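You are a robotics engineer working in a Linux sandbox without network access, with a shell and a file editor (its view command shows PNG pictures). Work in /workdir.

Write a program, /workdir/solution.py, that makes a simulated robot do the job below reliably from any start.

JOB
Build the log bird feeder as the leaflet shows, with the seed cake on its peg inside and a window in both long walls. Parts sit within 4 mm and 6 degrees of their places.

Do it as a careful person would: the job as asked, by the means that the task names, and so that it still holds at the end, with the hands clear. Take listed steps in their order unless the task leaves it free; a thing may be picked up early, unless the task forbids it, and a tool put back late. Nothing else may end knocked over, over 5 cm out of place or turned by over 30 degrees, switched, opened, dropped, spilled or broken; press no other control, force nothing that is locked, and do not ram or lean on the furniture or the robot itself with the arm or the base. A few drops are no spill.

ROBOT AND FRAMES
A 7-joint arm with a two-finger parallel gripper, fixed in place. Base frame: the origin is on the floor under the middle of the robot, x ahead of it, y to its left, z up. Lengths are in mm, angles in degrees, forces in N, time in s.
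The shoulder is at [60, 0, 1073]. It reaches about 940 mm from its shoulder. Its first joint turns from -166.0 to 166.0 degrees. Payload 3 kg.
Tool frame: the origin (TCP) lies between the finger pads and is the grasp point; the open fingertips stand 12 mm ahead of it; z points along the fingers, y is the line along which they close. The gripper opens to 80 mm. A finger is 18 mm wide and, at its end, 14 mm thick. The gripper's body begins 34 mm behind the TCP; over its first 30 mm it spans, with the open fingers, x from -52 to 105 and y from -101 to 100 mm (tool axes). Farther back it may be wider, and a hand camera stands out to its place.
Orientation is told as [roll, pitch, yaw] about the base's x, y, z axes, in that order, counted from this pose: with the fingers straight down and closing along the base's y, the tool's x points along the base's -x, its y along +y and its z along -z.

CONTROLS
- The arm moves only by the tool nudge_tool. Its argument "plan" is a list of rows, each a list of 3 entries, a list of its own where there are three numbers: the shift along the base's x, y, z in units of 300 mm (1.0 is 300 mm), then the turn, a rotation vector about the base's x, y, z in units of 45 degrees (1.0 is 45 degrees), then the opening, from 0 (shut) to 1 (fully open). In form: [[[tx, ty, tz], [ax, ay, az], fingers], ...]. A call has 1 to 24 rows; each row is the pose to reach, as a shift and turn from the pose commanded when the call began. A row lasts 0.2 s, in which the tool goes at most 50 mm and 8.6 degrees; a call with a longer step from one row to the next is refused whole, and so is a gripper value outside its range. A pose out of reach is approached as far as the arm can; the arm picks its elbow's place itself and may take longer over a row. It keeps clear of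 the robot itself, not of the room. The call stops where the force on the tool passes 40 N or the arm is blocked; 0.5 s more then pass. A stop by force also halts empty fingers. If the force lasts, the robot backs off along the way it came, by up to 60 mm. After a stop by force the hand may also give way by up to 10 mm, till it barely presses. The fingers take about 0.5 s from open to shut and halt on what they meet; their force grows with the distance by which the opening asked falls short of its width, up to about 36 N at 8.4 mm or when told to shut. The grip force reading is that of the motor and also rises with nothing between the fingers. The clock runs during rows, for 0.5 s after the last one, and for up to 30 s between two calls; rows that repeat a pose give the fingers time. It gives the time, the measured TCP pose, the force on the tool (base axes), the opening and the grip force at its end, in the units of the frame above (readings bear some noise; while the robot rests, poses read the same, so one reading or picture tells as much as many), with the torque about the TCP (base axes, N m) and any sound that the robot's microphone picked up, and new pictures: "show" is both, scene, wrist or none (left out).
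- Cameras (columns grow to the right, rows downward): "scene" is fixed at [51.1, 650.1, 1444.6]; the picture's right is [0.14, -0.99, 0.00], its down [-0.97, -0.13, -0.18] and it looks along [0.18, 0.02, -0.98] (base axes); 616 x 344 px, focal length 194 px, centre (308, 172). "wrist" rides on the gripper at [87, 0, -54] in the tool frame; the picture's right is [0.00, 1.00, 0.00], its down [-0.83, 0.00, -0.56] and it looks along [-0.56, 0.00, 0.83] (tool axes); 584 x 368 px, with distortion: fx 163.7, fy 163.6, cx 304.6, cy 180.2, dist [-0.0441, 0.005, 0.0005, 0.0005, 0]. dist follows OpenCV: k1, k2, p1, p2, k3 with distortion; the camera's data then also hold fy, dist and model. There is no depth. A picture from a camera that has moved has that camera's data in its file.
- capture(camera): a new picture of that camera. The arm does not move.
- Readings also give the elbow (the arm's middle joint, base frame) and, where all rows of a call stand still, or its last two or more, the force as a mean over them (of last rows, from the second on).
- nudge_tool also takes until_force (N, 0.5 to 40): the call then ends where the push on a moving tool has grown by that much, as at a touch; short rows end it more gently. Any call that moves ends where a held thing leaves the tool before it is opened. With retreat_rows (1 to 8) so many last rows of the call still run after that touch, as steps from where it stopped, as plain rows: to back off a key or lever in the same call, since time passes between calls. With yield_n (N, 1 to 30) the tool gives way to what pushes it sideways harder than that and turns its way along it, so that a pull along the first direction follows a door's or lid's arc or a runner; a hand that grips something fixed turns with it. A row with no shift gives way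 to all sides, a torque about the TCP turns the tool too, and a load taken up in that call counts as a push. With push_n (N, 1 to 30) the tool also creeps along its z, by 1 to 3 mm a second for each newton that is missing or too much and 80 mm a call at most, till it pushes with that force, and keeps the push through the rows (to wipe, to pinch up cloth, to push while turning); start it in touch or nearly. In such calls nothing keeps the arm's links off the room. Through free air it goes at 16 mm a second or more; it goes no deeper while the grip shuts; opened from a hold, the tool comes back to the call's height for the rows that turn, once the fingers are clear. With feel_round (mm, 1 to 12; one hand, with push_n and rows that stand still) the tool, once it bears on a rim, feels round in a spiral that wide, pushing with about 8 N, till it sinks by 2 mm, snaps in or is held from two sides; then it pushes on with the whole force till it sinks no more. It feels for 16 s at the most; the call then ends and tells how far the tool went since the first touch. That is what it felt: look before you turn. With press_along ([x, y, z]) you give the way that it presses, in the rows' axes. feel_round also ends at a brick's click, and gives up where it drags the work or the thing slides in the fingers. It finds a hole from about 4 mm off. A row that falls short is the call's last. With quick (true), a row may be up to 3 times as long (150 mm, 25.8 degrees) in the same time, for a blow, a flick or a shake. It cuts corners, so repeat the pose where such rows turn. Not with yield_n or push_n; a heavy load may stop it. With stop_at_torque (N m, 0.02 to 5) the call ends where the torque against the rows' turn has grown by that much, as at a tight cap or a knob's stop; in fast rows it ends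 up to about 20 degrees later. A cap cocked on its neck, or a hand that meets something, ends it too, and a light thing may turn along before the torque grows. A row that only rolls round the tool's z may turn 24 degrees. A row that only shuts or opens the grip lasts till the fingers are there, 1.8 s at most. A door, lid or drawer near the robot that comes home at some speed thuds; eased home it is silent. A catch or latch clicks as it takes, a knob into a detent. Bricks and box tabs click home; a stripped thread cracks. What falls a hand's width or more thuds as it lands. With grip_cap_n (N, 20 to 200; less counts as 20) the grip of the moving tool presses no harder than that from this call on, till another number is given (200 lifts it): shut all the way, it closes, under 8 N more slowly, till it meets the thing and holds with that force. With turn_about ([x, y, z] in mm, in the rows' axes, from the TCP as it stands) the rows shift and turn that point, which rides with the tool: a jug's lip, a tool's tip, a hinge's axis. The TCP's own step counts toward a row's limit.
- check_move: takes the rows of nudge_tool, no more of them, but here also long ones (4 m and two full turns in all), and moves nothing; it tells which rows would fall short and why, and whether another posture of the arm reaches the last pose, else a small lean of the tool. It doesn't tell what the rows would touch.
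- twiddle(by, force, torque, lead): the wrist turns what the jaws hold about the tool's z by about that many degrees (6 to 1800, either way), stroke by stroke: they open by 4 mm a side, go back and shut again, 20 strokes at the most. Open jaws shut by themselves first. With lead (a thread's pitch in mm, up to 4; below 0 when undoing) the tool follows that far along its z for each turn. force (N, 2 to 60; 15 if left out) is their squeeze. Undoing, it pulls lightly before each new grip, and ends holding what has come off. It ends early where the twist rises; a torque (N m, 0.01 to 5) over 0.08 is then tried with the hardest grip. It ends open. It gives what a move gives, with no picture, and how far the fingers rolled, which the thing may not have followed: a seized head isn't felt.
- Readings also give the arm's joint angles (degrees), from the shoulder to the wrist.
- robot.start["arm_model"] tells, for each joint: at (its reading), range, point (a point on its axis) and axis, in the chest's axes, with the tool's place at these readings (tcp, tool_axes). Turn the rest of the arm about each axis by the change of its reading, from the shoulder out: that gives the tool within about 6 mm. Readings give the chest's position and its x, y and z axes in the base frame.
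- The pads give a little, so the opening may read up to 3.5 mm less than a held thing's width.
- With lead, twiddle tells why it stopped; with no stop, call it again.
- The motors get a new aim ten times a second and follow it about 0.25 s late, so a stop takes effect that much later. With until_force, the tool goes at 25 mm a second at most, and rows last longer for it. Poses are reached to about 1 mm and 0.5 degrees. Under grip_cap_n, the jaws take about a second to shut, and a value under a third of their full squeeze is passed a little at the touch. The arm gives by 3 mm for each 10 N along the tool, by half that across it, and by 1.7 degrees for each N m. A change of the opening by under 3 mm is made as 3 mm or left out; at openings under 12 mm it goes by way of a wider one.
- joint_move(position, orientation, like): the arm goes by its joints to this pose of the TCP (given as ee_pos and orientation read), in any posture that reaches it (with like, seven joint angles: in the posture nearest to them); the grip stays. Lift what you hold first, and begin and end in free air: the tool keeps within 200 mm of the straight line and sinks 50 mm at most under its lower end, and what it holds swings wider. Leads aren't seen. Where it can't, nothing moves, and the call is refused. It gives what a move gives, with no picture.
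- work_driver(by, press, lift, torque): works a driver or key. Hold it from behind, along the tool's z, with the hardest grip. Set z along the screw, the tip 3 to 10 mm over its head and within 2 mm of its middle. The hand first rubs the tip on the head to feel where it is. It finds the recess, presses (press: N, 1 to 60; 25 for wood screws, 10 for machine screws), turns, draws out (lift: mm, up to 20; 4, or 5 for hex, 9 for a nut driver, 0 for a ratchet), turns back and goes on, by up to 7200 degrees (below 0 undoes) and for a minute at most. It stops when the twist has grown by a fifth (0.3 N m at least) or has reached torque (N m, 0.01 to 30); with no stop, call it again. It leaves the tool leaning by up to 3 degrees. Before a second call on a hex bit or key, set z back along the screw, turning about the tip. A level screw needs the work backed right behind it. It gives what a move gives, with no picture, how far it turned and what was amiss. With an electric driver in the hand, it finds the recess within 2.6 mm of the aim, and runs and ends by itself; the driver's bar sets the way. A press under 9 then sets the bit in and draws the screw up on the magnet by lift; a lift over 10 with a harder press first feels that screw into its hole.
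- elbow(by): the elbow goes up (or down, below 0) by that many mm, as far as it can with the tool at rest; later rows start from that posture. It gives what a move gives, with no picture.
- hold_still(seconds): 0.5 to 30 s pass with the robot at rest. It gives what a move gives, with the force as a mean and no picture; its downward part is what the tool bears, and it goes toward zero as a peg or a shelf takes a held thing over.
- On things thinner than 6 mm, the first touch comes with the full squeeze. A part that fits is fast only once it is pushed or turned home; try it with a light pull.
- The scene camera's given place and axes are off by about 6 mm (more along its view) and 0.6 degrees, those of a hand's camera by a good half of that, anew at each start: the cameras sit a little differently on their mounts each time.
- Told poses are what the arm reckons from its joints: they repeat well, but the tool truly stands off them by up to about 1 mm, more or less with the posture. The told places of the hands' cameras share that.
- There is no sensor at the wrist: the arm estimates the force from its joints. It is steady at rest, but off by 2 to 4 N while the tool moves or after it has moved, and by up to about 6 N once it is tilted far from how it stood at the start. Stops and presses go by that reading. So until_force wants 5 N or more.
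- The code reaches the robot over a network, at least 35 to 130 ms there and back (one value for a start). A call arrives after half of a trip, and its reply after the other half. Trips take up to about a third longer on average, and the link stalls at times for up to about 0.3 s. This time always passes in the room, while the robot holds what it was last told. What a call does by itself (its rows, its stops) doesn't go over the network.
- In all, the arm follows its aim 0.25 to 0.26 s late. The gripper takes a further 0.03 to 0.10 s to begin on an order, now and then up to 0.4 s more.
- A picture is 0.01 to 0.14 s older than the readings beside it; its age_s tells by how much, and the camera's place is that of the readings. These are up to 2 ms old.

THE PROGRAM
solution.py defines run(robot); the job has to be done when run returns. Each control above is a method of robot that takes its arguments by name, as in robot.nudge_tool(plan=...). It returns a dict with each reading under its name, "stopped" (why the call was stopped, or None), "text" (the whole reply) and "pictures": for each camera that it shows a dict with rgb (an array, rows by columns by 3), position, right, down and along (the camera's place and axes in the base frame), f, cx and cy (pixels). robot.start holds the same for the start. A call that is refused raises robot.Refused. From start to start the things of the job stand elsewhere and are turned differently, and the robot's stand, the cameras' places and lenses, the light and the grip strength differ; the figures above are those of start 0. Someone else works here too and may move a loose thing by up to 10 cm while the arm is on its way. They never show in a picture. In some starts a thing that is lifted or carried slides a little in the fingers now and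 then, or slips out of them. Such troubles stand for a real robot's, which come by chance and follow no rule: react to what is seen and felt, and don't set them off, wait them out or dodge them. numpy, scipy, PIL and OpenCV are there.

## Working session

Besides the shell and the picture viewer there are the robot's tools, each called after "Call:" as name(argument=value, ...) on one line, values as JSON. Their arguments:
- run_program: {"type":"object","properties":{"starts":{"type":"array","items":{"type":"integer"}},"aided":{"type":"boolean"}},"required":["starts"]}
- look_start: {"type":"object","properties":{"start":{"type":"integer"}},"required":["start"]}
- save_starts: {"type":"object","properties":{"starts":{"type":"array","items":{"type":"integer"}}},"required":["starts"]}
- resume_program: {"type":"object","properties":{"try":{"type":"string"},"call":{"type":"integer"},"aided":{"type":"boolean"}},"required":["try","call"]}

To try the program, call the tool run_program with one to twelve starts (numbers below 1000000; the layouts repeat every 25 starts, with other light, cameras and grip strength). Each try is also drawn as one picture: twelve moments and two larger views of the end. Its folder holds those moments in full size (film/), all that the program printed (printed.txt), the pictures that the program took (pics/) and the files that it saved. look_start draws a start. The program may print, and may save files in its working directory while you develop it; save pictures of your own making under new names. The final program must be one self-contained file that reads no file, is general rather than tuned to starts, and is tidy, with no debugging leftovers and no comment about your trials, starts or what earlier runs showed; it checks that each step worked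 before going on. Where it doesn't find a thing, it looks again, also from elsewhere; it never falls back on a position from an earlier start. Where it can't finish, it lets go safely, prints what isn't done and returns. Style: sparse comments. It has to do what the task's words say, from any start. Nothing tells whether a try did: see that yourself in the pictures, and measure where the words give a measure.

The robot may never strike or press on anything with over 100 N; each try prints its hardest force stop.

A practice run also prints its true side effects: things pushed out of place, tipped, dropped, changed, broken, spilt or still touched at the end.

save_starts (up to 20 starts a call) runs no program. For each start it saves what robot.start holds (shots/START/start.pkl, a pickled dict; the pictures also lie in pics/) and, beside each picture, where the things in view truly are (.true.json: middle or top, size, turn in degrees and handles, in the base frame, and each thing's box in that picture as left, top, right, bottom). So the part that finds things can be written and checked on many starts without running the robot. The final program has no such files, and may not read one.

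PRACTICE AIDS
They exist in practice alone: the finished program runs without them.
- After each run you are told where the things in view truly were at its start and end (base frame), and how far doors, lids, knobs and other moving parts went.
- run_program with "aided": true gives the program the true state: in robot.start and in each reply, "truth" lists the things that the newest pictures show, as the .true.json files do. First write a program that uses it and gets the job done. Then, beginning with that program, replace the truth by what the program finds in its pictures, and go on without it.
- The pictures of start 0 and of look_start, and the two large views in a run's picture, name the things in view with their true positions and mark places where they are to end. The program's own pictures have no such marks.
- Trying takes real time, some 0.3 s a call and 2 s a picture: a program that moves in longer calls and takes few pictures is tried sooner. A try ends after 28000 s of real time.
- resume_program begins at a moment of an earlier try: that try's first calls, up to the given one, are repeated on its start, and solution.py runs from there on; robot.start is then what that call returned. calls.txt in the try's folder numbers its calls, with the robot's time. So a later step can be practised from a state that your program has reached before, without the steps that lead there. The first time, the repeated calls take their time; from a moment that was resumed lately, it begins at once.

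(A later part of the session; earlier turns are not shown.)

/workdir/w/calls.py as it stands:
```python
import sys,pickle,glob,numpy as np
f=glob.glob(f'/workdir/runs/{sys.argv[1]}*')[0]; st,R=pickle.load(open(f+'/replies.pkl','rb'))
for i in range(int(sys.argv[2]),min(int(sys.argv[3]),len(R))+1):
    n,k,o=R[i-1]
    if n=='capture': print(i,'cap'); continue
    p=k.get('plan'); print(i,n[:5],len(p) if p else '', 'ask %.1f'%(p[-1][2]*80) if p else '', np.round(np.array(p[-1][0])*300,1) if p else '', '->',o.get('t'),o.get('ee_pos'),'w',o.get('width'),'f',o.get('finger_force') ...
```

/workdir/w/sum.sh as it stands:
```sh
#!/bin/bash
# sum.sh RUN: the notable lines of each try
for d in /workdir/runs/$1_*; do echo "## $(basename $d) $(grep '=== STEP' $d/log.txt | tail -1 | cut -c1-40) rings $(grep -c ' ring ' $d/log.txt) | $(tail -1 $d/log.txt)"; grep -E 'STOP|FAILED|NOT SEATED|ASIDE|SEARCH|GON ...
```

```bash
cd /workdir/w; ls ../runs | tail -2; sed -n 1,16p ../runs/049_start464/log.txt | cut -c1-220; echo ...; grep -A62 "=== STEP 7" ../runs/049_start464/log.txt | cut -c1-130; echo; sed -n 1,14p ../runs/049_start468/log.txt | cut -c1-160
```

```text
049_start471
049_start478
  15   23   34   straighten [22.0, -25.9, -11.5, 145.5, -5.6, 60.1, 4.6] [9.5, -25.4, 0.2, 145.6, 0.3, 59.9, -0.3]
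  60  113  241   straighten [47.9, 71.3, 89.6, 138.3, -78.0, 76.0, 49.1] [50.8, 79.4, 114.1, 129.3, -66.5, 101.0, 49.1]
  61  115  243   TRAVEL FAILED [451.46 137.65 890.31   0.    -0.     0.  ] [456.68 136.47 993.35  -0.07  -0.2   -0.2 ] [55.0, 98.7, 110.5, 134.3, -82.1, 110.7, 52.8] ["row 3 (row 3: the arm would meet the robot's body; s
  62  115  266 survey z 740.30 [ 2.84  0.42 -4.22 -0.38 -0.13 -0.03] floor [676.13  10.72 757.55] -90.0 short l:75 short l:75 short l:74 short l:73 roof ha:73 perch:73 ridge:69 short l:69 gable:69 cake:67 short l:66 roof
  62  115  266 === STEP 0 cake
  62  115  303 pick cake [817. -53. 752.] c3.3 at [ 0.  0. 17.] dir [ 0.  0. -1.] close [0. 1. 0.] open 72
  65  139  317   there True cake 0.57 [-0.44  0.   -0.   -0.    0.    0.  ]
  74  150  332   held 0.41 [-0.15  0.72 -0.22  0.44  1.47 -0.  ] w 47.1
  76  150  335   held 0.46 [ 0.12 -0.15  0.08  0.23  0.19  0.  ] w 47.1
  76  150  335   house True [0.75] [ 0.25  0.43 -0.11  0.   -0.    0.03]
  76  150  335   slot [ 0.  0. -0. -0.  0. -0.]
  78  152  337   insert from [ 0.05  1.17 22.78  0.27  0.26  0.33]
  79  154  338 STOP stopped in row 6: the held thing left the tool; the commanded pose is now the measured one [690.7, 10.2, 786.4] [-1.2, 1.7, 2.2] 47.1
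  79  154  338      down [ 0.3   0.74 13.28  0.27  0.26  0.33] [-1.2, 1.7, 2.2]
  80  156  340      ring [ 0.79  0.68 11.78  0.27  0.26  0.93] [-1.0, 0.6, 1.0]
  81  158  343      down [0.83 0.81 1.78 0.27 0.26 0.93] [-0.9, 0.7, 2.0]
...
 294  473  732 === STEP 7 gable
 294  473  734 pick gable [784. 222. 765.] c0.0 at [ 0.  0. 26.] dir [ 0.  0. -1.] close [0. 1. 0.] open 40
 296  478  737   there True gable 0.50 [ 0.59 -0.05 -0.    0.   -0.    0.09]
 299  483  740   grip 17.7 43.1
 302  489  747   held 0.52 [-0.32  0.21 -1.26 -0.16  1.37 -0.03] w 17.4
 304  490  749   held 0.47 [ 0.01  0.06  0.11  0.03 -0.12 -0.01] w 17.4
 304  490  750   house True [0.47] [-0.21 -0.02  0.24 -0.   -0.   -0.01]
 304  490  750   slot [-1.03 -0.97  0.01 -0.    0.    0.03]
 306  492  751   insert from [ 0.69  0.61  9.39  0.27 -0.05  0.02]
 307  494  754      down [ 0.3  -0.24  4.19  0.37  0.35 -0.08] [-1.5, 1.1, 1.6]
 308  496  758      ring [0.25 0.81 3.88 0.27 0.45 0.42] [-0.5, -0.2, 3.5]
 309  499  762      ring [1.39 0.86 4.39 0.37 0.15 0.42] [-0.1, 0.0, 3.0]
 310  502  768      ring [1.7  0.66 4.18 0.17 0.35 0.62] [-0.2, -1.1, 4.0]
 311  506  774      ring [1.84 0.61 3.89 0.27 0.25 0.62] [-0.5, -0.7, 3.5]
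 311  506  774   INSERT FAILED 3.9
 314  508  777   held 0.50 [-0.61  0.22  0.11  0.41  1.26  0.04] w 17.4
 314  508  778   house True [0.39] [-0.04 -0.49 -0.19  0.   -0.    0.24]
 314  508  778   slot [-1.1  -1.05  0.01 -0.    0.    0.09]
 316  510  780   insert from [ 0.38  0.44  8.63 -0.12 -0.09 -0.16]
 317  512  782      down [ 0.08 -0.26  4.83 -0.12  0.31 -0.26] [-0.9, 1.2, 2.7]
 318  514  785      ring [ 0.49 -0.02  4.63 -0.02  0.31 -0.16] [0.2, 0.9, 3.6]
 319  517  789      ring [ 1.04 -0.02  4.43 -0.02  0.41 -0.16] [0.2, -1.1, 3.7]
 320  520  795      ring [ 1.23  0.23  4.53 -0.12  0.21  0.24] [0.1, 0.0, 3.5]
 321  524  801      ring [1.89 0.72 4.73 0.08 0.31 0.34] [1.5, -1.1, 2.6]
 321  524  801   INSERT FAILED 4.7
 324  526  805   held 0.48 [-0.37  0.13  0.02  0.17  0.64  0.  ] w 17.7
 324  526  805   house True [0.4] [-0.03  0.28  0.26 -0.   -0.   -0.14]
 324  526  805   slot [-1.32 -1.08  0.01 -0.    0.    0.16]
 326  528  807   insert from [ 0.55  0.92  8.39  0.15  0.05 -0.08]
 327  530  810      down [ 0.11 -0.23  4.09  0.05  0.55 -0.19] [-0.8, 0.2, 3.0]
 328  532  813      ring [0.36 0.57 3.99 0.25 0.65 0.52] [-1.7, -0.3, 4.6]
 329  535  817      ring [1.06 0.46 3.89 0.25 0.65 0.42] [-1.4, 0.0, 4.2]
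 330  538  822      ring [1.41 0.6  3.89 0.35 0.55 0.53] [-0.9, -1.1, 5.2]
 331  542  828      ring [1.56 0.01 3.69 0.15 0.65 0.62] [0.6, -0.4, 3.5]
 331  542  828   INSERT FAILED 3.7
 334  545  832   held 0.51 [-0.14  0.06  0.22 -0.05  0.58  0.1 ] w 17.4
 336  546  834   held 0.54 [-0.05  0.07 -0.02  0.15  0.01 -0.04] w 17.4
 336  546  834   house True [0.35] [ 0.15  0.22 -0.01  0.   -0.    0.1 ]
 336  546  834   slot [-1.11 -1.11  0.01 -0.    0.    0.24]
 338  548  836   insert from [-0.13  0.79  8.35 -0.15  0.14  0.08]
 339  550  838      down [-0.18  0.39  4.96  0.05  0.24 -0.11] [-1.4, 1.0, 2.4]
 340  552  841      ring [ 0.38  0.28  4.25  0.05  0.54 -0.11] [-0.7, -0.8, 3.0]
 341  555  845      ring [ 0.88  0.42  4.16  0.15  0.54 -0.1 ] [0.6, -0.8, 3.2]
 342  556  847      down [ 1.43  0.16  3.36  0.25  0.64 -0.2 ] [-1.0, 1.1, 1.9]
 343  558  851      ring [0.32 0.52 3.26 0.35 0.45 0.61] [-2.6, -0.4, 5.5]
 344  561  856      ring [0.82 0.52 3.06 0.15 0.45 0.5 ] [-0.6, -0.7, 4.8]
 345  564  861      ring [1.61 0.77 0.56 0.05 0.05 0.39] [0.6, -0.9, -0.3]
 346  565  864      down [ 2.05  0.37 -1.84  0.05 -0.05  0.49] [-0.5, -0.7, 2.4]
 346  565  864   inserted -1.8
 350  569  869   house True [0.47] [ 0.09  0.09 -0.63 -0.    0.   -0.22]
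 350  569  869   slot [ 1.05  1.06  0.01  0.   -0.    0.24]
 350  569  869     seat gable 0.44 [-0.26 -0.5  -0.01  0.19 -0.14 -0.09] 0.8
 350  569  869   seated 0.44 [ 0.79  0.56  0.01  0.   -0.    0.15]
 350  569  870 pick gable [691. 148. 765.] c7.7 at [18.  0. 50.] dir [ 0.   -0.14 -0.99] close [ 0.    0.99 -0.14] open 45
 352  574  873   there True gable 0.58 [-0.05 -0.05  0.   -0.   -0.   -0.03]
 355  579  876   grip 17.4 42.9
 358  584  883   held 0.44 [-0.13  2.97  0.13  3.26  0.22 -0.52] w 17.4
 360  585  885   held 0.49 [ 0.12  0.46  0.39  0.65 -0.03  0.02] w 17.4
 360  585  886   house True [0.41] [-0.11 -0.16  0.17 -0.    0.    0.14]
 360  585  886   slot [-1.21 -1.03  0.01 -0.    0.    0.26]
 362  587  891   insert from [ 0.43  0.46  8.23  0.31 -0.13  0.07]
 363  589  893      down [ 0.11  0.25  4.8   0.41 -0.23  0.07] [-1.0, 0.2, 1.8]
 364  591  897      ring [ 0.73  0.29  4.83  0.11 -0.13  0.07] [-1.0, -0.1, 4.0]

  15   25   50   straighten [64.4, -25.4, 0.1, 145.6, -0.2, 59.7, 0.2] [64.4, -25.4, -0.1, 145.6, -0.1, 59.7, 0.2]
  55  101  263 survey z 741.02 [ 0.47 -6.23 -5.83 -0.34  0.07 -0.02] floor [422.86 524.7  758.27] 152.9 roof ha:85 perch:81 short l:80 short l:78 roof ha:77 rid
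  55  101  263 === STEP 0 cake
  55  101  301 pick cake [214. 341. 753.] c3.3 at [ 0.  0. 17.] dir [ 0.  0. -1.] close [-0.26  0.97  0.  ] open 72
  57  122  310   there True cake 0.47 [-0.11 -0.12 -0.   -0.   -0.   -0.  ]
  62  129  318 STOP stopped in row 3: the held thing left the tool; the commanded pose is now the measured one [215.7, 342.9, 758.1] [0.4, -1.0, 2.4] 45.2
  68  136  328   SEARCH [('cake', 1)] [415.81 511.35 825.72]
  70  138  331    spotted 1 (260, 0.55, (0,)) []
  76  147  342    spotted 4 (260, 0.4, (0, 25, 60, 95)) [('cake', array([212., 343., 753.]), 0.6, array([0., 0., 1.]), False)]
  76  147  342   SEARCHED [('cake', array([212., 343., 753.]), 0.6, array([0., 0., 1.]), False)] missing []
  76  147  343 pick cake [212. 343. 753.] c3.3 at [ 0.  0. 17.] dir [ 0.  0. -1.] close [-0.26  0.97  0.  ] open 72
  78  150  346   there True cake 0.48 [-0.55  0.01 -0.   -0.   -0.   -0.  ]
  84  159  354 STOP stopped in row 3: the held thing left the tool; the commanded pose is now the measured one [212.0, 342.9, 787.7] [-0.5, -1.1, -1.3] 47.1
  86  162  359   held 0.46 [-0.14 -0.5  -0.19 -0.78  1.46  0.  ] w 47.1
```

```bash
cd /workdir/w; H=40 W=170 ./sum.sh 049 | sed -n '10,32p'; python3 calls.py 049_start464 52 66 | cut -c1-170
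```

```text
 187  317  520   SLID short log 0.63 [ 0.24 -0.54 -9.54 -0.28  0.15 -0.23]
 263  429  635 STOP stopped in row 10: the held thing left the tool [364.8, 706.4, 879.8] [0.6, 0.5, -0.9] 0.0
 263  429  635 SOUND thud
 263  429  635   TRAVEL FAILED [703.46  47.56 873.24  85.65  19.8   -0.  ] [770.53  66.62 879.32  98.18  19.6   -4.2 ] [68.1, 50.0, 2.9, 73.0, -26.8, 53.9, -80.3] []
 264  430  637   SEARCH [('short log', 1)] [383.81 703.82 866.66]
 266  433  640    spotted 1 (260, 0.55, (0,)) [('short log', array([344., 751., 751.]), 0.79, array([-0., -0.,  1.]), False)]
 266  433  640   SEARCHED [('short log', array([344., 751., 751.]), 0.79, array([-0., -0.,  1.]), False)] missing []
 306  493  696   SET ASIDE
 333  536  750   INSERT FAILED 1.9
 399  645  899   DRAG roof half [870.41 305.06 748.97] [-59.99  -1.11   0.  ] at [904. 232. 767.] dir [ 0.55  0.33 -0.77] close [ 0.12 -0.94 -0.32]
 409  687  920   there False roof half 0.88 [ 0. -0.  0. -0. -0.  0.]
 409  687  920   SEARCH [('roof half', 1)] [854.   305.04 748.97]
 411  688  922    spotted 1 (260, 0.55, (0,)) [('roof half', array([834., 311., 749.]), 0.78, array([-0.,  0.,  1.]), False)]
 411  688  922   SEARCHED [('roof half', array([834., 311., 749.]), 0.78, array([-0.,  0.,  1.]), False)] missing []
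 411  688  922   DRAGGED (array([-16.41,  -0.02,   0.  ]), array([ -0.  ,   0.  , -34.11])) False
 418  698  929 STOP stopped in row 1: the held thing left the tool [838.5, 278.8, 801.1] [1.8, 2.1, 0.6] 0.0
 418  698  929   SEARCH [('roof half', 1)] [836.24 310.44 775.58]
 420  701  932    spotted 1 (260, 0.55, (0,)) [('roof half', array([837., 305., 749.]), 0.78, array([0., 0., 1.]), False)]
 420  701  932   SEARCHED [('roof half', array([837., 305., 749.]), 0.78, array([0., 0., 1.]), False)] missing []
 420  701  932   PICK FAILED 80.0
## 049_start460  354  568  805 === STEP 10 end rings 1 |  361  578  814 END pics 96
## 049_start461  362  572  859 === STEP 10 end rings 9 |  369  583  870 END pics 99
 144  249  486   there False short log 0.62 [ 0.  0.  0. -0.  0.  0.]
52 nudge 3 ask 80.0 [-30.9  83.5   0.2] -> 98.4 [713.6, 452.1, 890.8] w 80.1 f 0.0 [-1.2, 1.5, 0.9] 
53 cap
54 nudge 4 ask 80.0 [-129.     4.2   -0.2] -> 100.6 [585.5, 457.3, 890.4] w 80.1 f 0.0 [-1.7, 0.5, 1.0] 
55 cap
56 nudge 6 ask 80.0 [-80.4 193.8   0.3] -> 102.6 [505.1, 650.8, 890.1] w 80.1 f 0.2 [-0.1, 0.4, 0.8] 
57 cap
58 nudge 24 ask 80.0 [-7.507e+02 -2.685e+02 -1.000e-01] -> 109.2 [-246.7, 383.2, 890.6] w 80.1 f 0.1 [-1.1, 0.9, 0.1] 
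59 nudge 3 ask 80.0 [-29.  -78.4  -0. ] -> 112.0 [-270.3, 321.9, 890.7] w 80.1 f 0.0 [0.5, 0.6, 0.3] 
60 nudge 4 ask 80.0 [  0.    0.  174.3] -> 113.3 [-269.6, 321.8, 1064.7] w 80.1 f 0.0 [-1.1, 1.5, 0.5] 
61 nudge 5 ask 80.0 [  -4.3  -18.1 -174.7] -> 115.0 [-272.1, 314.2, 993.3] w 80.1 f 0.1 [-1.6, 0.0, 1.5] 
62 cap
63 nudge 24 ask 72.0 [643.4 222.9 -84. ] -> 134.3 [371.4, 537.3, 909.3] w 72.0 f 0.0 [-1.1, 0.9, 1.6] 
64 nudge 22 ask 72.0 [ 444.8 -590.6  -97.1] -> 139.2 [816.5, -53.1, 812.5] w 72.0 f 0.0 [0.3, 0.1, 1.8] 
65 cap
66 nudge 1 ask 72.0 [ -0.5  -0.5 -14.6] -> 140.1 [815.4, -53.7, 797.5] w 72.0 f 0.2 [-0.6, -0.1, 2.0] 
```

```bash
cd /workdir; ls; cat mk.sh; wc -l src/*; cat dev.txt; cat resume.txt 2>/dev/null; grep -n "def " src/e_build.py
```

```text
__pycache__
bak
dev.txt
mk.sh
pics
resume.txt
runs
shots
solution.py
src
start0
w
#!/bin/bash
cd /workdir; if [ "$1" = final ]; then cat src/[a-y]_*.py > solution.py; else cat src/[a-y]_*.py w/dev.py > solution.py; fi; python3 -m py_compile solution.py && wc -l solution.py
   232 src/a_shapes.py
   611 src/b_vision.py
   350 src/c_plan.py
   111 src/d_arm.py
   586 src/e_build.py
  1890 total
046_start453 7
18:def upright(kinds):
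22:def any_way(kinds):
30:    def __init__(self, robot):
38:    def route(self, goal):
55:    def travel(self, goal):
64:    def look_at(self, point, height, yaw=0, pitch=0):
77:    def swing(self, radius, azimuth):
85:    def sweep(self, radius, azimuths):
94:    def find_floor(self):
111:    def measure_floor(self, far):
127:    def survey(self):
146:    def lacking(self, kinds):
151:    def adopt(self, parts):
157:    def spot_missing(self, views, around, spread, least, lifts=(0,)):
165:    def examine(self, around, heights, lifts=(0,)):
179:    def search(self, around):
190:    def still_there(self, part, view):
198:    def review(self, view, radius):
202:        def shows(part, others):
216:    def refit_house(self, moves, views, least=HOUSE):
227:    def track_house(self, view):
236:    def find_house(self):
245:    def look_over(self, part):
255:    def track_held(self, view):
275:    def slot_pose(self, step, slot, view):
287:    def supported(self, step, view):
295:    def pick(self, grasp):
327:    def push(self, plan):
341:    def back_off(self, pose, around):
348:    def gripped(self, grasp, slack):
353:    def holding(self):
368:    def carry(self, pose, height):
376:    def sure_of_hold(self):
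379:    def let_go(self, aside=0):
386:    def set_aside(self, step):
403:    def expect(self, part, view):
411:    def insert(self, seat, build):
415:        def at(height, x, y, yaw):
418:        def height():
438:    def build_in(self, step, slot, variant):
479:    def check_seat(self, part, view):
498:    def supply(self, kind):
511:    def choose(self, step, slots):
533:    def work_on(self, step):
546:    def inspect(self):
553:    def unfinished(self):
558:    def build(self):
567:    def withdraw(self):
576:def run(robot):
```

```bash
cd /workdir; cat src/e_build.py
```

```text
# ---------------------------------------------------------------- the job

FAMILIES = [["roof half"], ["cake"], ["ridge"], ["perch"], ["notch-up log", "notch-down log", "gable"], ["short log"]]
LOW, HIGH = np.array([-500, -700]), np.array([1100, 1100])
# How far a part may sink, tip, swivel and shift lengthwise in the fingers.
SLIDES = (sorted(itertools.product((0, 4, 9, 16, 23, 30), (0, 8, -8, 16, -16), [0], [0]), key=norm)
          + [(0, 0, d * yaw, 0) for yaw in (7, 14, 21) for d in (1, -1)]
          + [(0, 0, 0, d * along) for along in range(10, 121, 10) for d in (1, -1)])
SOFT_GRIP = (56, 50.2, 47.0)  # openings that ease the fingers onto the cake, to about 2 N


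class Stuck(Exception):
    pass


def upright(kinds):
    return [(kind, 0) for kind in kinds]


def any_way(kinds):
    """The kinds with the rolls that look different."""
    rolls = {"short log": (0, 45, 90), "notch-up log": (0, 45, 90), "notch-down log": (0, 45), "gable": (0, 60, 90),
             "ridge": (0, 60, 90, 180), "perch": (0, 60, 90)}
    return [(kind, roll) for kind in kinds for roll in rolls.get(kind, [0])]


class Builder:
    def __init__(self, robot):
        self.arm = Arm(robot)
        self.scene = self.mat = self.confirmed = None
        self.carried = self.held = self.hold = self.origin = self.wanted = None
        self.stood = []

    # ---- getting about

    def route(self, goal):
        """A way over everything to a pose in free air."""
        arm, points = self.arm, hand_points(max(self.arm.opening, self.arm.width))[::2]
        if self.carried:
            points = np.vstack([points, apply(self.held, self.carried.shape.skin[::4])])
        relief = self.scene.relief(self.scene.others(self.carried), (arm.aim[:3, 3] + goal[:3, 3]) / 2, extent=800, cell=4.0)
        options = []
        for pull in (0, 40, 100, 200):
            path = arc(arm.aim, goal, pull)
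            clear = (path[:, 2, 3] - relief.room(path, points, 20)).max() + 38
            path[:, 2, 3] = np.linspace(max(arm.aim[2, 3], clear), max(goal[2, 3], clear), len(path))
            options.append((clear + pull / 4 + 100 * np.isinf(strain(path)).sum(), path))
        path = min(options, key=lambda option: option[0])[1]
        lift = [path[0]] * 2 if path[0, 2, 3] > arm.aim[2, 3] + 1 else []
        drop = [path[-1], goal] if path[-1, 2, 3] > goal[2, 3] + 1 else []
        return *lift, *path[1:], *drop

    def travel(self, goal):
        arm = self.arm
        if arm.move(*self.route(goal)):
            return True
        if arm.stopped:
            return False
        arm.straighten()
        return arm.move(*self.route(goal))

    def look_at(self, point, height, yaw=0, pitch=0):
        """A picture from about this height over the point, from further back or up where there is no room."""
        offset = point - SHOULDER
        relief = self.scene.relief(self.scene.others(self.carried), point, extent=500, cell=4.0)
        for back in range(0, 400, 20):
            pose = from_polar(max(norm(offset[:2]) - back, 360), heading(offset), self.scene.table, yaw, pitch) @ shift(-40, 0, -height)
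            pose[2, 3] += max(20 - relief.room(pose[None], hand_points(80), 20)[0], 0)
            if strain(pose[None])[0] < 4:
                break
        self.arm.opening = self.arm.opening if self.carried else 80.0
        self.travel(pose)
        return self.arm.look()

    def swing(self, radius, azimuth):
        arm = self.arm
        for _ in range(2):
            if arm.move(*arc(moved(arm.aim, (OVERVIEW - arm.aim[2, 3]) * Z), from_polar(radius, azimuth, OVERVIEW))):
                return
            arm.straighten()
        raise Stuck("the arm could not look round")

    def sweep(self, radius, azimuths):
        views, now = [], polar(self.arm.aim)[1]
        for azimuth in sorted(azimuths, reverse=abs(now - max(azimuths)) < abs(now - min(azimuths))):
            self.swing(radius, azimuth)
            views.append(self.arm.look())
        return views

    # ---- finding things

    def find_floor(self):
        """Looks over the table from above; returns the pictures."""
        views = []
        for radius, azimuths in ((400, range(-30, 91, 24)), (560, range(-75, 102, 22))):
            views += self.sweep(radius, azimuths)
            locate_camera(views)
            table, self.mat = find_table(views, LOW, HIGH)
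            for floor in detect(upright(["floor"]), 1, views, LOW, HIGH, table, self.mat, least=0.15):
                facing = heading(floor.middle - SHOULDER)
                self.swing(400, facing + 9)
                self.arm.straighten()
                views += self.sweep(620, np.linspace(facing - 45, min(facing + 63, 104), 7))
                fixtures = find_leaflet(views, LOW, HIGH, table, self.mat, facing)
                self.scene = Scene(table, floor, fixtures, Ground(views, LOW, HIGH, table, self.mat, [floor] + fixtures))
                return views
        raise Stuck("the feeder's floor was not found")

    def measure_floor(self, far):
        """Fits the floor, the table's height and the camera's mount to close pictures, and returns these."""
        scene, guess = self.scene, self.arm.mount.copy()
        for rise, least in ((0, 0.6), (-6, 0.56), (6, 0.52), (-3, 0.48), (3, 0.44)):
            centre, table, self.arm.mount[:] = scene.floor.middle, scene.table + rise, guess
            close = [self.look_at(centre, *how) for how in ((190, 0, 0), (130, -80, 0), (150, 0, -22), (120, 0, 18), (130, 100, 0))]
            for floor in detect(upright(["floor"]), 1, close[:1], centre[:2] - 250, centre[:2] + 250, table, self.mat, least=0.05):
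                views = close + nearest_views(far, floor.middle, 3)
                table = calibrate([floor], views, table, (10, 10, 8, 6, 5, 4), 200)
                table = calibrate([floor], views, table, (5, 4, 3, 2, 2, 1.5, 1.5))
                scene.floor.pose = floor.pose
                if evidence([floor], close, [], self.mat) > least:
                    scene.table = table
                    return close
        raise Stuck("the feeder's floor could not be measured")

    def survey(self):
        views = self.find_floor()
        scene, close = self.scene, self.measure_floor(views)
        scene.fixtures = find_leaflet(views, LOW, HIGH, scene.table, self.mat, heading(scene.floor.middle - SHOULDER))
        views += close
        for kinds in FAMILIES:
            scene.loose += detect(upright(kinds), self.lacking(kinds) + 1, views, LOW, HIGH, scene.table, self.mat, scene.others(None), 0.2)
        for part in sorted(scene.loose, key=lambda p: heading(p.middle - SHOULDER)):
            if not any(norm(v.eye - part.middle) < 270 for v in nearest_views(views, part.middle, 1)):
                views.append(self.look_at(part.middle, 150))
        found = [identify(part, upright(kinds), views, scene.others(part), scene.table, self.mat)
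                 for kinds in FAMILIES for part in scene.loose if part.kind in kinds]
        scene.loose = []
        self.adopt([part for part in found if part.score > FOUND])
        scene.table = calibrate(scene.others(None), views, scene.table, (2, 1.5, 1.5, 1.2))
        scene.ground = Ground(views, LOW, HIGH, scene.table, self.mat, scene.others(None) + scene.fixtures)
        if any(map(self.lacking, FAMILIES)):
            self.search(scene.floor.middle)

    def lacking(self, kinds):
        """How many parts of these kinds are not accounted for."""
        pieces = set(map(piece, kinds))
        return sum(STOCK[name] for name in pieces) - sum(piece(p.kind) in pieces for p in self.scene.others(None))

    def adopt(self, parts):
        for part in distinct(parts, self.scene.others(None)):
            if self.lacking([part.kind]):
                self.scene.loose.append(part)
                self.scene.ground.explain(part)

    def spot_missing(self, views, around, spread, least, lifts=(0,)):
        scene = self.scene
        low, high = np.maximum(around[:2] - spread, LOW), np.minimum(around[:2] + spread, HIGH)
        found = [trace(part, views, scene.others(None), self.mat) for part in self.stood if self.lacking([part.kind])]
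        for kinds in filter(self.lacking, FAMILIES):
            found += detect(any_way(kinds), self.lacking(kinds), views, low, high, scene.table, self.mat, scene.others(None), least, lifts)
        return [part for part in found if part.score > least]

    def examine(self, around, heights, lifts=(0,)):
        """Looks at a place from several sides, till what is missing has been found there."""
        views = []
        for height, (yaw, pitch) in zip(heights, ((0, 0), (80, 0), (0, -22), (-60, 12))):
            views.append(self.look_at(around, height, yaw, pitch))
            if self.scene.floor in self.review(views[-1], 280):
                self.find_house()
            if len(views) in (1, len(heights)):
                more = len(views) > 1
                self.adopt(self.spot_missing(views, around, 260, FOUND + 0.1 if more else SURE, lifts if more else (0,)))
            if not any(map(self.lacking, FAMILIES)):
                return True
        return False

    def search(self, around):
        """Looks for the parts that are not where they were thought to be: near a place first, then all over the table."""
        around, lifts = np.append(around[:2], self.scene.table), (0, 25, 60, 95)
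        if self.examine(around, (210, 200, 190, 220), lifts):
            return
        facing = heading(self.scene.floor.middle - SHOULDER)
        views = self.sweep(560, np.linspace(facing - 50, min(facing + 70, 100), 7))
        for part in self.spot_missing(views, around, 2000, 0.15, lifts[:2]):
            if self.lacking([part.kind]) and self.examine(part.middle, (150, 150, 170), lifts):
                return

    def still_there(self, part, view):
        """Refits a loose part to the picture; False if it isn't there."""
        trial = refit(copy.copy(part), [view], self.scene.others(part), self.mat)
        there = trial.score > (FOUND / 2 if part.standing else FOUND)
        if there:
            part.pose, part.score = trial.pose, trial.score
        return there

    def review(self, view, radius):
        """Returns the things that should show well in this picture and don't; the loose ones among them are forgotten."""
        scene, gone = self.scene, []

        def shows(part, others):
            spots, distance = part.skin[::40], norm(part.middle - view.eye)
            return distance < min(radius, 2 * (view.eye[2] - scene.table)) and len(view.sees(spots, part.near(others))) > 0.7 * len(spots)

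        for part in scene.loose:
            if part is not self.carried and shows(part, scene.others(part)):
                colours = colour_share([part], [view], scene.others(part), self.mat)
                if colours * edge_share([part], [view], scene.others(part)) < FOUND and not self.still_there(part, view) and colours < 0.55:
                    gone.append(part)
        scene.loose = [p for p in scene.loose if p not in gone]
        if shows(scene.floor, scene.loose) and evidence(scene.house, [view], scene.loose, self.mat) < HOUSE and not self.track_house(view):
            gone.append(scene.floor)
        return gone

    def refit_house(self, moves, views, least=HOUSE):
        """Fits the house to the pictures, starting from each of the moves; False if it isn't there."""
        scene = self.scene
        score, house = fit_house(scene.house, [shift(z=scene.table - scene.floor.pose[2, 3]) @ m for m in moves], views, scene.loose, self.mat)
        if least / 2 < score < 0.35 or len(moves) > 1:
            nudges = [shift(d) for d in (0, 3, -3)] + [shift(y=d) for d in (3, -3)] + [turn(Z, d) for d in (3, -3)]
            score, house = fit_house(house, [house[0].pose @ n @ inv(house[0].pose) for n in nudges], views, scene.loose, self.mat)
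        for part, fitted in zip(scene.house, house) if score > least else ():
            part.pose = fitted.pose
        return score > least

    def track_house(self, view):
        """Refits the house, then its floor alone; less has to show past a roof half in the hand, or after a false alarm."""
        scene = self.scene
        hidden, confirmed = bool(self.carried) and self.carried.kind == "roof half", self.confirmed == len(scene.house)
        if not self.refit_house([np.eye(4)], [view], HOUSE * 0.7 ** hidden * 0.6 ** confirmed):
            return False
        fit([scene.floor], [view], scene.others(scene.floor), (2.5, 2, 1.5), (0.1, 0.1, 0.02, 1e-3, 1e-3, 0.05))
        return True

    def find_house(self):
        scene, centre = self.scene, self.scene.floor.middle
        for height in (250, 290, 210):
            views = [self.look_at(centre, height, yaw) for yaw in (0, 80)]
            if self.refit_house([move for view in views for move in house_moves(scene.house, view, scene.loose, self.mat, 2)], views):
                self.confirmed = len(scene.house) if norm(scene.floor.middle - centre) < 4 else None
                return scene.ground.explain(scene.floor)
        raise Stuck("the feeder is no longer where it stood, and was not found again")

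    def look_over(self, part):
        """A picture of a part of the house from above and outside."""
        scene = self.scene
        for _ in range(2):
            view = self.look_at(part.middle + 0.6 * (part.middle - scene.floor.middle), 130 + part.middle[2] - scene.table)
            if self.track_house(view):
                break
            self.find_house()
        return view

    def track_held(self, view):
        """Refits the carried part, which may have slid or been pressed square in the fingers; False if it has slid far."""
        part, tool, trials = self.carried, view.tool, []
        others, centre = part.near(self.scene.others(part)), apply(self.held, self.hold.tool[:3, 3])
        kind, slack = ("pinched cake", (0.3, 1, 1, 1, 1, 0.01)) if part.kind == "cake" else (part.kind, (4, 1, 4, 1, 4, 1))
        for sunk, pitch, yaw, along in SLIDES[:1] if part.kind == "cake" else SLIDES:
            trial = Part(kind, shift(z=-sunk) @ tool @ shift(*centre) @ turn((0, pitch, yaw)) @ shift(*-centre) @ self.held @ shift(along))
            fit([trial], [view], others, (10, 7, 5), (0.02, *slack[1:]), tool[:3, :3])
            fit([trial], [view], others, (5, 4, 3, 2, 1.5), slack, tool[:3, :3])
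            trial.score = evidence([trial], [view], others, self.mat)
            trials.append(trial)
            if max(p.score for p in trials) > max(0.68 - 0.05 * len(trials), FOUND + 0.12):
                break
        best = max(trials, key=lambda p: p.score + 0.04 * (p is trials[0]))
        before, part.score = apply(tool @ self.held, best.shape.skin), best.score
        if not self.sure_of_hold():
            return True
        part.pose, self.held = best.pose, inv(tool) @ best.pose
        return norm(best.skin - before).max() < 8

    def slot_pose(self, step, slot, view):
        """Where the slot is, going by the parts that it rests on."""
        scene, supports = self.scene, self.scene.supports(step)
        if not supports:
            return scene.floor.pose @ slot
        for part in supports:
            fit([part], [view], scene.others(part), (2, 1.5, 1.2), (0.15, 0.15, 0.02, 1e-3, 0.02, 0.1), part.pose[:3, :3])
        nominal = np.array([apply(p.slot, X * apply(inv(p.slot), slot[:3, 3])[0]) for p in supports])
        actual = np.array([apply(p.pose @ inv(p.slot), point) for p, point in zip(supports, nominal)])
        yaw = heading(actual[1] - actual[0]) - heading(nominal[1] - nominal[0])
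        return shift(*actual.mean(0)) @ turn(Z, yaw) @ shift(*-nominal.mean(0)) @ slot

    def supported(self, step, view):
        """False if the picture belies a part that this step rests on."""
        scene = self.scene
        shown = [p for p in scene.supports(step) if len(visible_edges(p, view, scene.others(p))) > 120]
        return self.confirmed == len(scene.house) or all(evidence([p], [view], scene.others(p), self.mat) > HOUSE / 2 for p in shown)

    # ---- handling

    def pick(self, grasp):
        """Takes the part up; False if it has to be planned anew."""
        arm, scene, part = self.arm, self.scene, grasp.part
        arm.opening, planned = grasp.opening, part.pose @ grasp.tool
        if not self.travel(moved(planned, 55 * Z)):
            return self.back_off(planned, part.middle)
        view = arm.look()
        if not self.still_there(part, view):
            scene.loose.remove(part)
        gone = self.review(view, 230) if part in scene.loose else [part]
        if gone:
            return self.back_off(planned, gone[0].middle)
        goal = part.pose @ grasp.tool
        if rows_between(planned, goal, 12) > 0.5:
            return False
        if not (arm.move(moved(goal, 40 * Z)) and arm.move(goal, pace=5, until_force=10)):
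            return self.back_off(planned, part.middle)
        for opening in SOFT_GRIP if part.kind == "cake" else [0]:
            arm.grip(opening)
        if not self.gripped(grasp, 0.3 * abs(polar(goal)[5]) + 3 * part.propped):
            arm.grip(grasp.opening)
            return self.back_off(planned, part.middle)
        if part.kind == "cake":
            arm.opening = min(arm.opening, arm.width + 1)
            spin = turn(Z, heading(-grasp.tool[:, 0]))
            part.pose, grasp = part.pose @ spin, grasp._replace(tool=inv(spin) @ grasp.tool)
        self.carried, self.hold, self.origin = part, grasp, arm.pose
        self.held = turn(X, grasp.roll) @ inv(arm.pose) @ part.pose
        self.held[1, 3] -= apply(self.held, grasp.tool[:3, 3])[1]
        arm.rise(30, pace=12)
        return self.holding()

    def push(self, plan):
        """Pushes a part along with the shut fingers."""
        arm, part, planned = self.arm, plan.part, plan.part.pose @ plan.tool
        if not self.expect(part, self.look_at(part.middle, 150)) or rows_between(planned, part.pose @ plan.tool, 12) > 0.5:
            return
        arm.opening, start, slack = 0, part.pose @ plan.tool, 5 * plan.slide / norm(plan.slide)
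        if not (self.travel(moved(start, 40 * Z)) and arm.move(start, pace=5, until_force=10)):
            return self.back_off(planned, part.middle)
        arm.move(moved(start, plan.slide + slack), pace=5, until_force=12)
        arm.move(moved(arm.aim, -slack), moved(arm.aim, 60 * Z - slack), pace=12)
        self.scene.failed.append(planned)
        part.pose = pushed(part, start[:3, 3], plan.slide) @ part.pose
        self.expect(part, self.look_at(part.middle, 150))

    def back_off(self, pose, around):
        """After a failed approach: notes the pose, gets clear and looks at what lies around."""
        self.scene.failed.append(pose)
        self.arm.rise(50)
        self.search(around)
        return False

    def gripped(self, grasp, slack):
        if grasp.part.kind == "cake":
            return self.arm.width > SOFT_GRIP[-1] - 3 and self.arm.squeeze < 6
        return abs(self.arm.width - grasp.width + 0.7) < 2.5 + slack and self.arm.width > 3

    def holding(self):
        """Whether the part is still in the fingers; if not, it is looked for."""
        arm, part = self.arm, self.carried
        part.pose = arm.pose @ self.held
        if part.kind == "cake":
            if arm.squeeze > 0.8 or colour_share([part], [arm.look()], [], self.mat) > 0.6:
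                return True
        elif self.gripped(self.hold, 6):
            return True
        self.carried = None
        self.scene.loose.remove(part)
        arm.rise(40)
        self.search(part.middle)
        return False

    def carry(self, pose, height):
        """Brings the held part to this height over a pose; False if it didn't get there, or not as it was held."""
        arrived = self.travel(moved(pose @ inv(self.held), height * Z))
        if self.holding() and not arrived:
            self.scene.failed.append(pose @ inv(self.held))
            self.arm.rise(30)
        return arrived and self.carried is not None and self.track_held(self.arm.look())

    def sure_of_hold(self):
        return self.carried.kind == "cake" or self.carried.score > 0.8 * FOUND

    def let_go(self, aside=0):
        arm, part = self.arm, self.carried
        part.pose, self.carried = arm.pose @ self.held, None
        arm.grip(self.hold.width + 4)
        clear = arm.aim @ shift(z=-30)
        arm.move(clear, moved(clear, 20 * Z + aside), pace=12)

    def set_aside(self, step):
        arm, part = self.arm, self.carried
        self.track_held(arm.look())
        spot = self.scene.free_spot(part, self.held, round(self.hold.width + 4), step)
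        if spot is None:
            raise Stuck(f"there is no room to put the {part.kind} down")
        if not self.carry(spot.release, 38):
            return
        if self.sure_of_hold():
            arm.move(moved(spot.release @ inv(self.held), 8 * Z), pace=15)
        arm.move(moved(spot.release @ inv(self.held), -4 * Z), pace=2, until_force=7)
        if self.holding():
            self.let_go()
            part.pose, part.propped = spot.pose, False
            self.stood = [copy.copy(part)] if part.standing else self.stood
            self.expect(part, arm.look())

    def expect(self, part, view):
        """Whether a part lies where it should; if not, it is looked for."""
        if self.still_there(part, view):
            return True
        self.scene.loose.remove(part)
        self.search(part.middle)
        return False

    def insert(self, seat, build):
        """Lowers the held part into its seat; where it catches, slides it in widening rings. Returns how high it stays."""
        arm, spot = self.arm, (0, 0, 0)

        def at(height, x, y, yaw):
            return moved(seat @ shift(x, y) @ turn(Z, yaw), height * Z) @ inv(self.held)

        def height():
            return (inv(seat) @ arm.pose @ self.held)[2, 3] / seat[2, 2]

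        for _ in range(4):
            arm.move(at(-2, *spot), pace=2, until_force=8)
            level = height()
            if level < build.play:
                break
            for radius in (0.7, 1.3, 1.9, 2.5)[:3 if level < build.play + 1.2 else 4]:
                wiggle = 1 if level < 0.7 * build.depth else 0.2 * radius
                ring = [(radius * np.cos(a), radius * np.sin(a), wiggle * np.sin(2 * a + 0.8))
                        for a in np.linspace(0, 2 * np.pi, int(6 + 4 * radius))]
                arm.run([at(level - 1.4, *point) for point in ring])
                if height() < level - 0.8:
                    spot = ring[-1]
                    break
            else:
                break
        return height()

    def build_in(self, step, slot, variant):
        arm, scene, part, build = self.arm, self.scene, self.carried, BUILD[self.carried.kind]
        seat = scene.floor.pose @ slot @ variant
        # A roof half hides the house from the camera, unless the hand stands back.
        back = -70 * seat[:3, 0] * np.sign(self.held[0, 0]) * (part.kind == "roof half")
        if not (self.carry(moved(seat, back), build.depth + 38) and self.sure_of_hold()):
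            return
        for allowance in (0.5, 1.0, 1.5):
            arm.move(moved(seat @ inv(self.held), back + (build.depth + 14) * Z), pace=15)
            if not self.holding():
                return
            view = arm.look()
            if not (self.track_held(view) and self.sure_of_hold()):
                return
            standing = self.track_house(view)
            seat = self.slot_pose(step, slot, view) @ variant if standing else seat
            if not (standing and self.supported(step, view)):
                self.set_aside(step)
                self.find_house()
                return self.inspect()
            above = moved(seat @ inv(self.held), (build.depth + 14) * Z)
            arm.move(above, pace=15)
            arm.move(moved(above, -11 * Z), pace=6)
            if self.insert(seat, build) < build.play + allowance:
                break
            arm.move(above, pace=6)
        else:
            return scene.failed.append(seat @ inv(self.held))
        square = scene.floor.pose @ slot @ variant @ inv(self.held)
        square[2, 3] = arm.pose[2, 3] + 0.3
        arm.move(square, pace=1.5)
        self.let_go(back)
        view = arm.look()
        self.track_house(view)
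        part.step, part.slot = step, slot if part.kind == "roof half" else slot @ variant
        scene.loose.remove(part)
        scene.house.append(part)
        self.check_seat(part, view)
        if abs(arm.joints[2]) > 25:
            arm.straighten()

    def check_seat(self, part, view):
        """Measures how a part of the house sits, if in doubt from a second side; out of its place, it counts as loose again."""
        scene = self.scene
        for again in (False, True):
            views = [view, self.look_over(part)] if again else [view]
            seat = self.slot_pose(part.step, part.slot, views[-1])
            best = fit_seat(part.kind, seat, views, scene.others(part), self.mat)
            step, rotvec = gap(seat, best.pose)
            part.score = best.score
            if best.score > FOUND and norm(best.skin - apply(seat, part.shape.skin)).max() < 3.6:
                part.pose = moved(seat, step * (1, 1, 0), rotvec * Z)
                return
        scene.house.remove(part)
        part.pose, part.propped = best.pose, True
        if best.score > FOUND:
            scene.loose.append(part)
        else:
            self.search(part.middle)

    def supply(self, kind):
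        """The loose parts for a step; a window log that lies otherwise counts as one of this kind, turned over."""
        parts = [p for p in self.scene.loose if piece(p.kind) == piece(kind)]
        for part, side in itertools.product(parts, (1, -1)):
            if part.doubtful:
                view = self.look_at(part.middle + side * 130 * part.pose[:3, 1] * (1, 1, 0), 130)
                tell_window(part, [view], self.scene.others(part), self.mat)
        others = sum(p.kind != kind and p.pose[2, 2] > 0.7 for p in parts + self.scene.house if piece(p.kind) == piece(kind))
        for part in parts:
            if part.kind != kind and (part.pose[2, 2] <= 0.7 or others > 2 and not any(p.kind == kind for p in parts)):
                part.kind, part.pose = kind, part.pose @ shift(z=24) @ turn(X, 180)
        return [p for p in parts if p.kind == kind]

    def choose(self, step, slots):
        """The next grasp, and the step that it serves; None if its part is only to be moved out of the way."""
        scene, kind = self.scene, STEPS[step][0]
        if not self.supply(kind):
            self.search(scene.floor.middle)
        parts = self.supply(kind)
        if not parts:
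            raise Stuck(f"no {kind} was found")
        grasps = [scene.grasp(p, scene.others(p), slots) for p in parts]
        if all(g.tool is None for g in grasps):
            grasps = [scene.next_grasp(p, slots) for p in parts]
        if all(g.tool is None for g in grasps):
            grasps = [scene.push(p) for p in parts]
        grasp = min(grasps, key=lambda g: g.cost + norm(g.part.middle - scene.floor.middle) / 80 - 100 * g.part.propped)
        if grasp.tool is None:
            raise Stuck(f"the hand can't get at a {kind}")
        urgent = scene.endangered(step, grasp.part)
        rescue = scene.next_grasp(urgent) if urgent else None
        if rescue and rescue.tool is not None:
            return rescue, None
        return grasp, step if grasp.part.kind == kind else None

    def work_on(self, step):
        """Builds one part in, or moves one so that this becomes possible."""
        slots = self.scene.open_slots(step)
        if not self.carried:
            grasp, self.wanted = self.choose(step, slots)
            if not (self.pick if grasp.slide is None else self.push)(grasp):
                return
        seat = self.scene.seat_for(self.carried, self.held, slots) if self.wanted == step and self.sure_of_hold() else None
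        if seat:
            self.build_in(step, *seat)
        else:
            self.set_aside(step)

    def inspect(self):
        """Checks that the outermost parts of the house are in their places."""
        checked = []
        while parts := [p for p in self.scene.outermost() if p not in checked]:
            checked.append(parts[0])
            self.check_seat(parts[0], self.look_over(parts[0]))

    def unfinished(self):
        """The steps with open slots, and how many."""
        counts = [len(self.scene.open_slots(step) if self.scene else slots) for step, (_, slots, _) in enumerate(STEPS)]
        return {step: count for step, count in enumerate(counts) if count}

    def build(self):
        for _ in range(70):
            self.work_on(min(self.unfinished()))
            if not self.unfinished():
                self.inspect()
            if not self.unfinished():
                return
        raise Stuck("a part would not go in")

    def withdraw(self):
        """Takes the hand clear; a part that it still holds goes back to where it was picked up."""
        if self.carried:
            self.travel(moved(self.origin, 20 * Z))
            self.arm.move(moved(self.origin, -4 * Z), pace=2, until_force=7)
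            self.let_go()
        self.arm.rise(max(OVERVIEW - self.arm.aim[2, 3], 0))


def run(robot):
    builder = Builder(robot)
    try:
        builder.survey()
        builder.build()
        print("The bird feeder is built.")
    except (Stuck, robot.Refused) as reason:
        left = [f"{count} x {STEPS[step][0]}" for step, count in builder.unfinished().items()]
        print(f"Stopped: {reason}. Not built in: {', '.join(left) or 'nothing'}.")
    finally:
        builder.withdraw()
```

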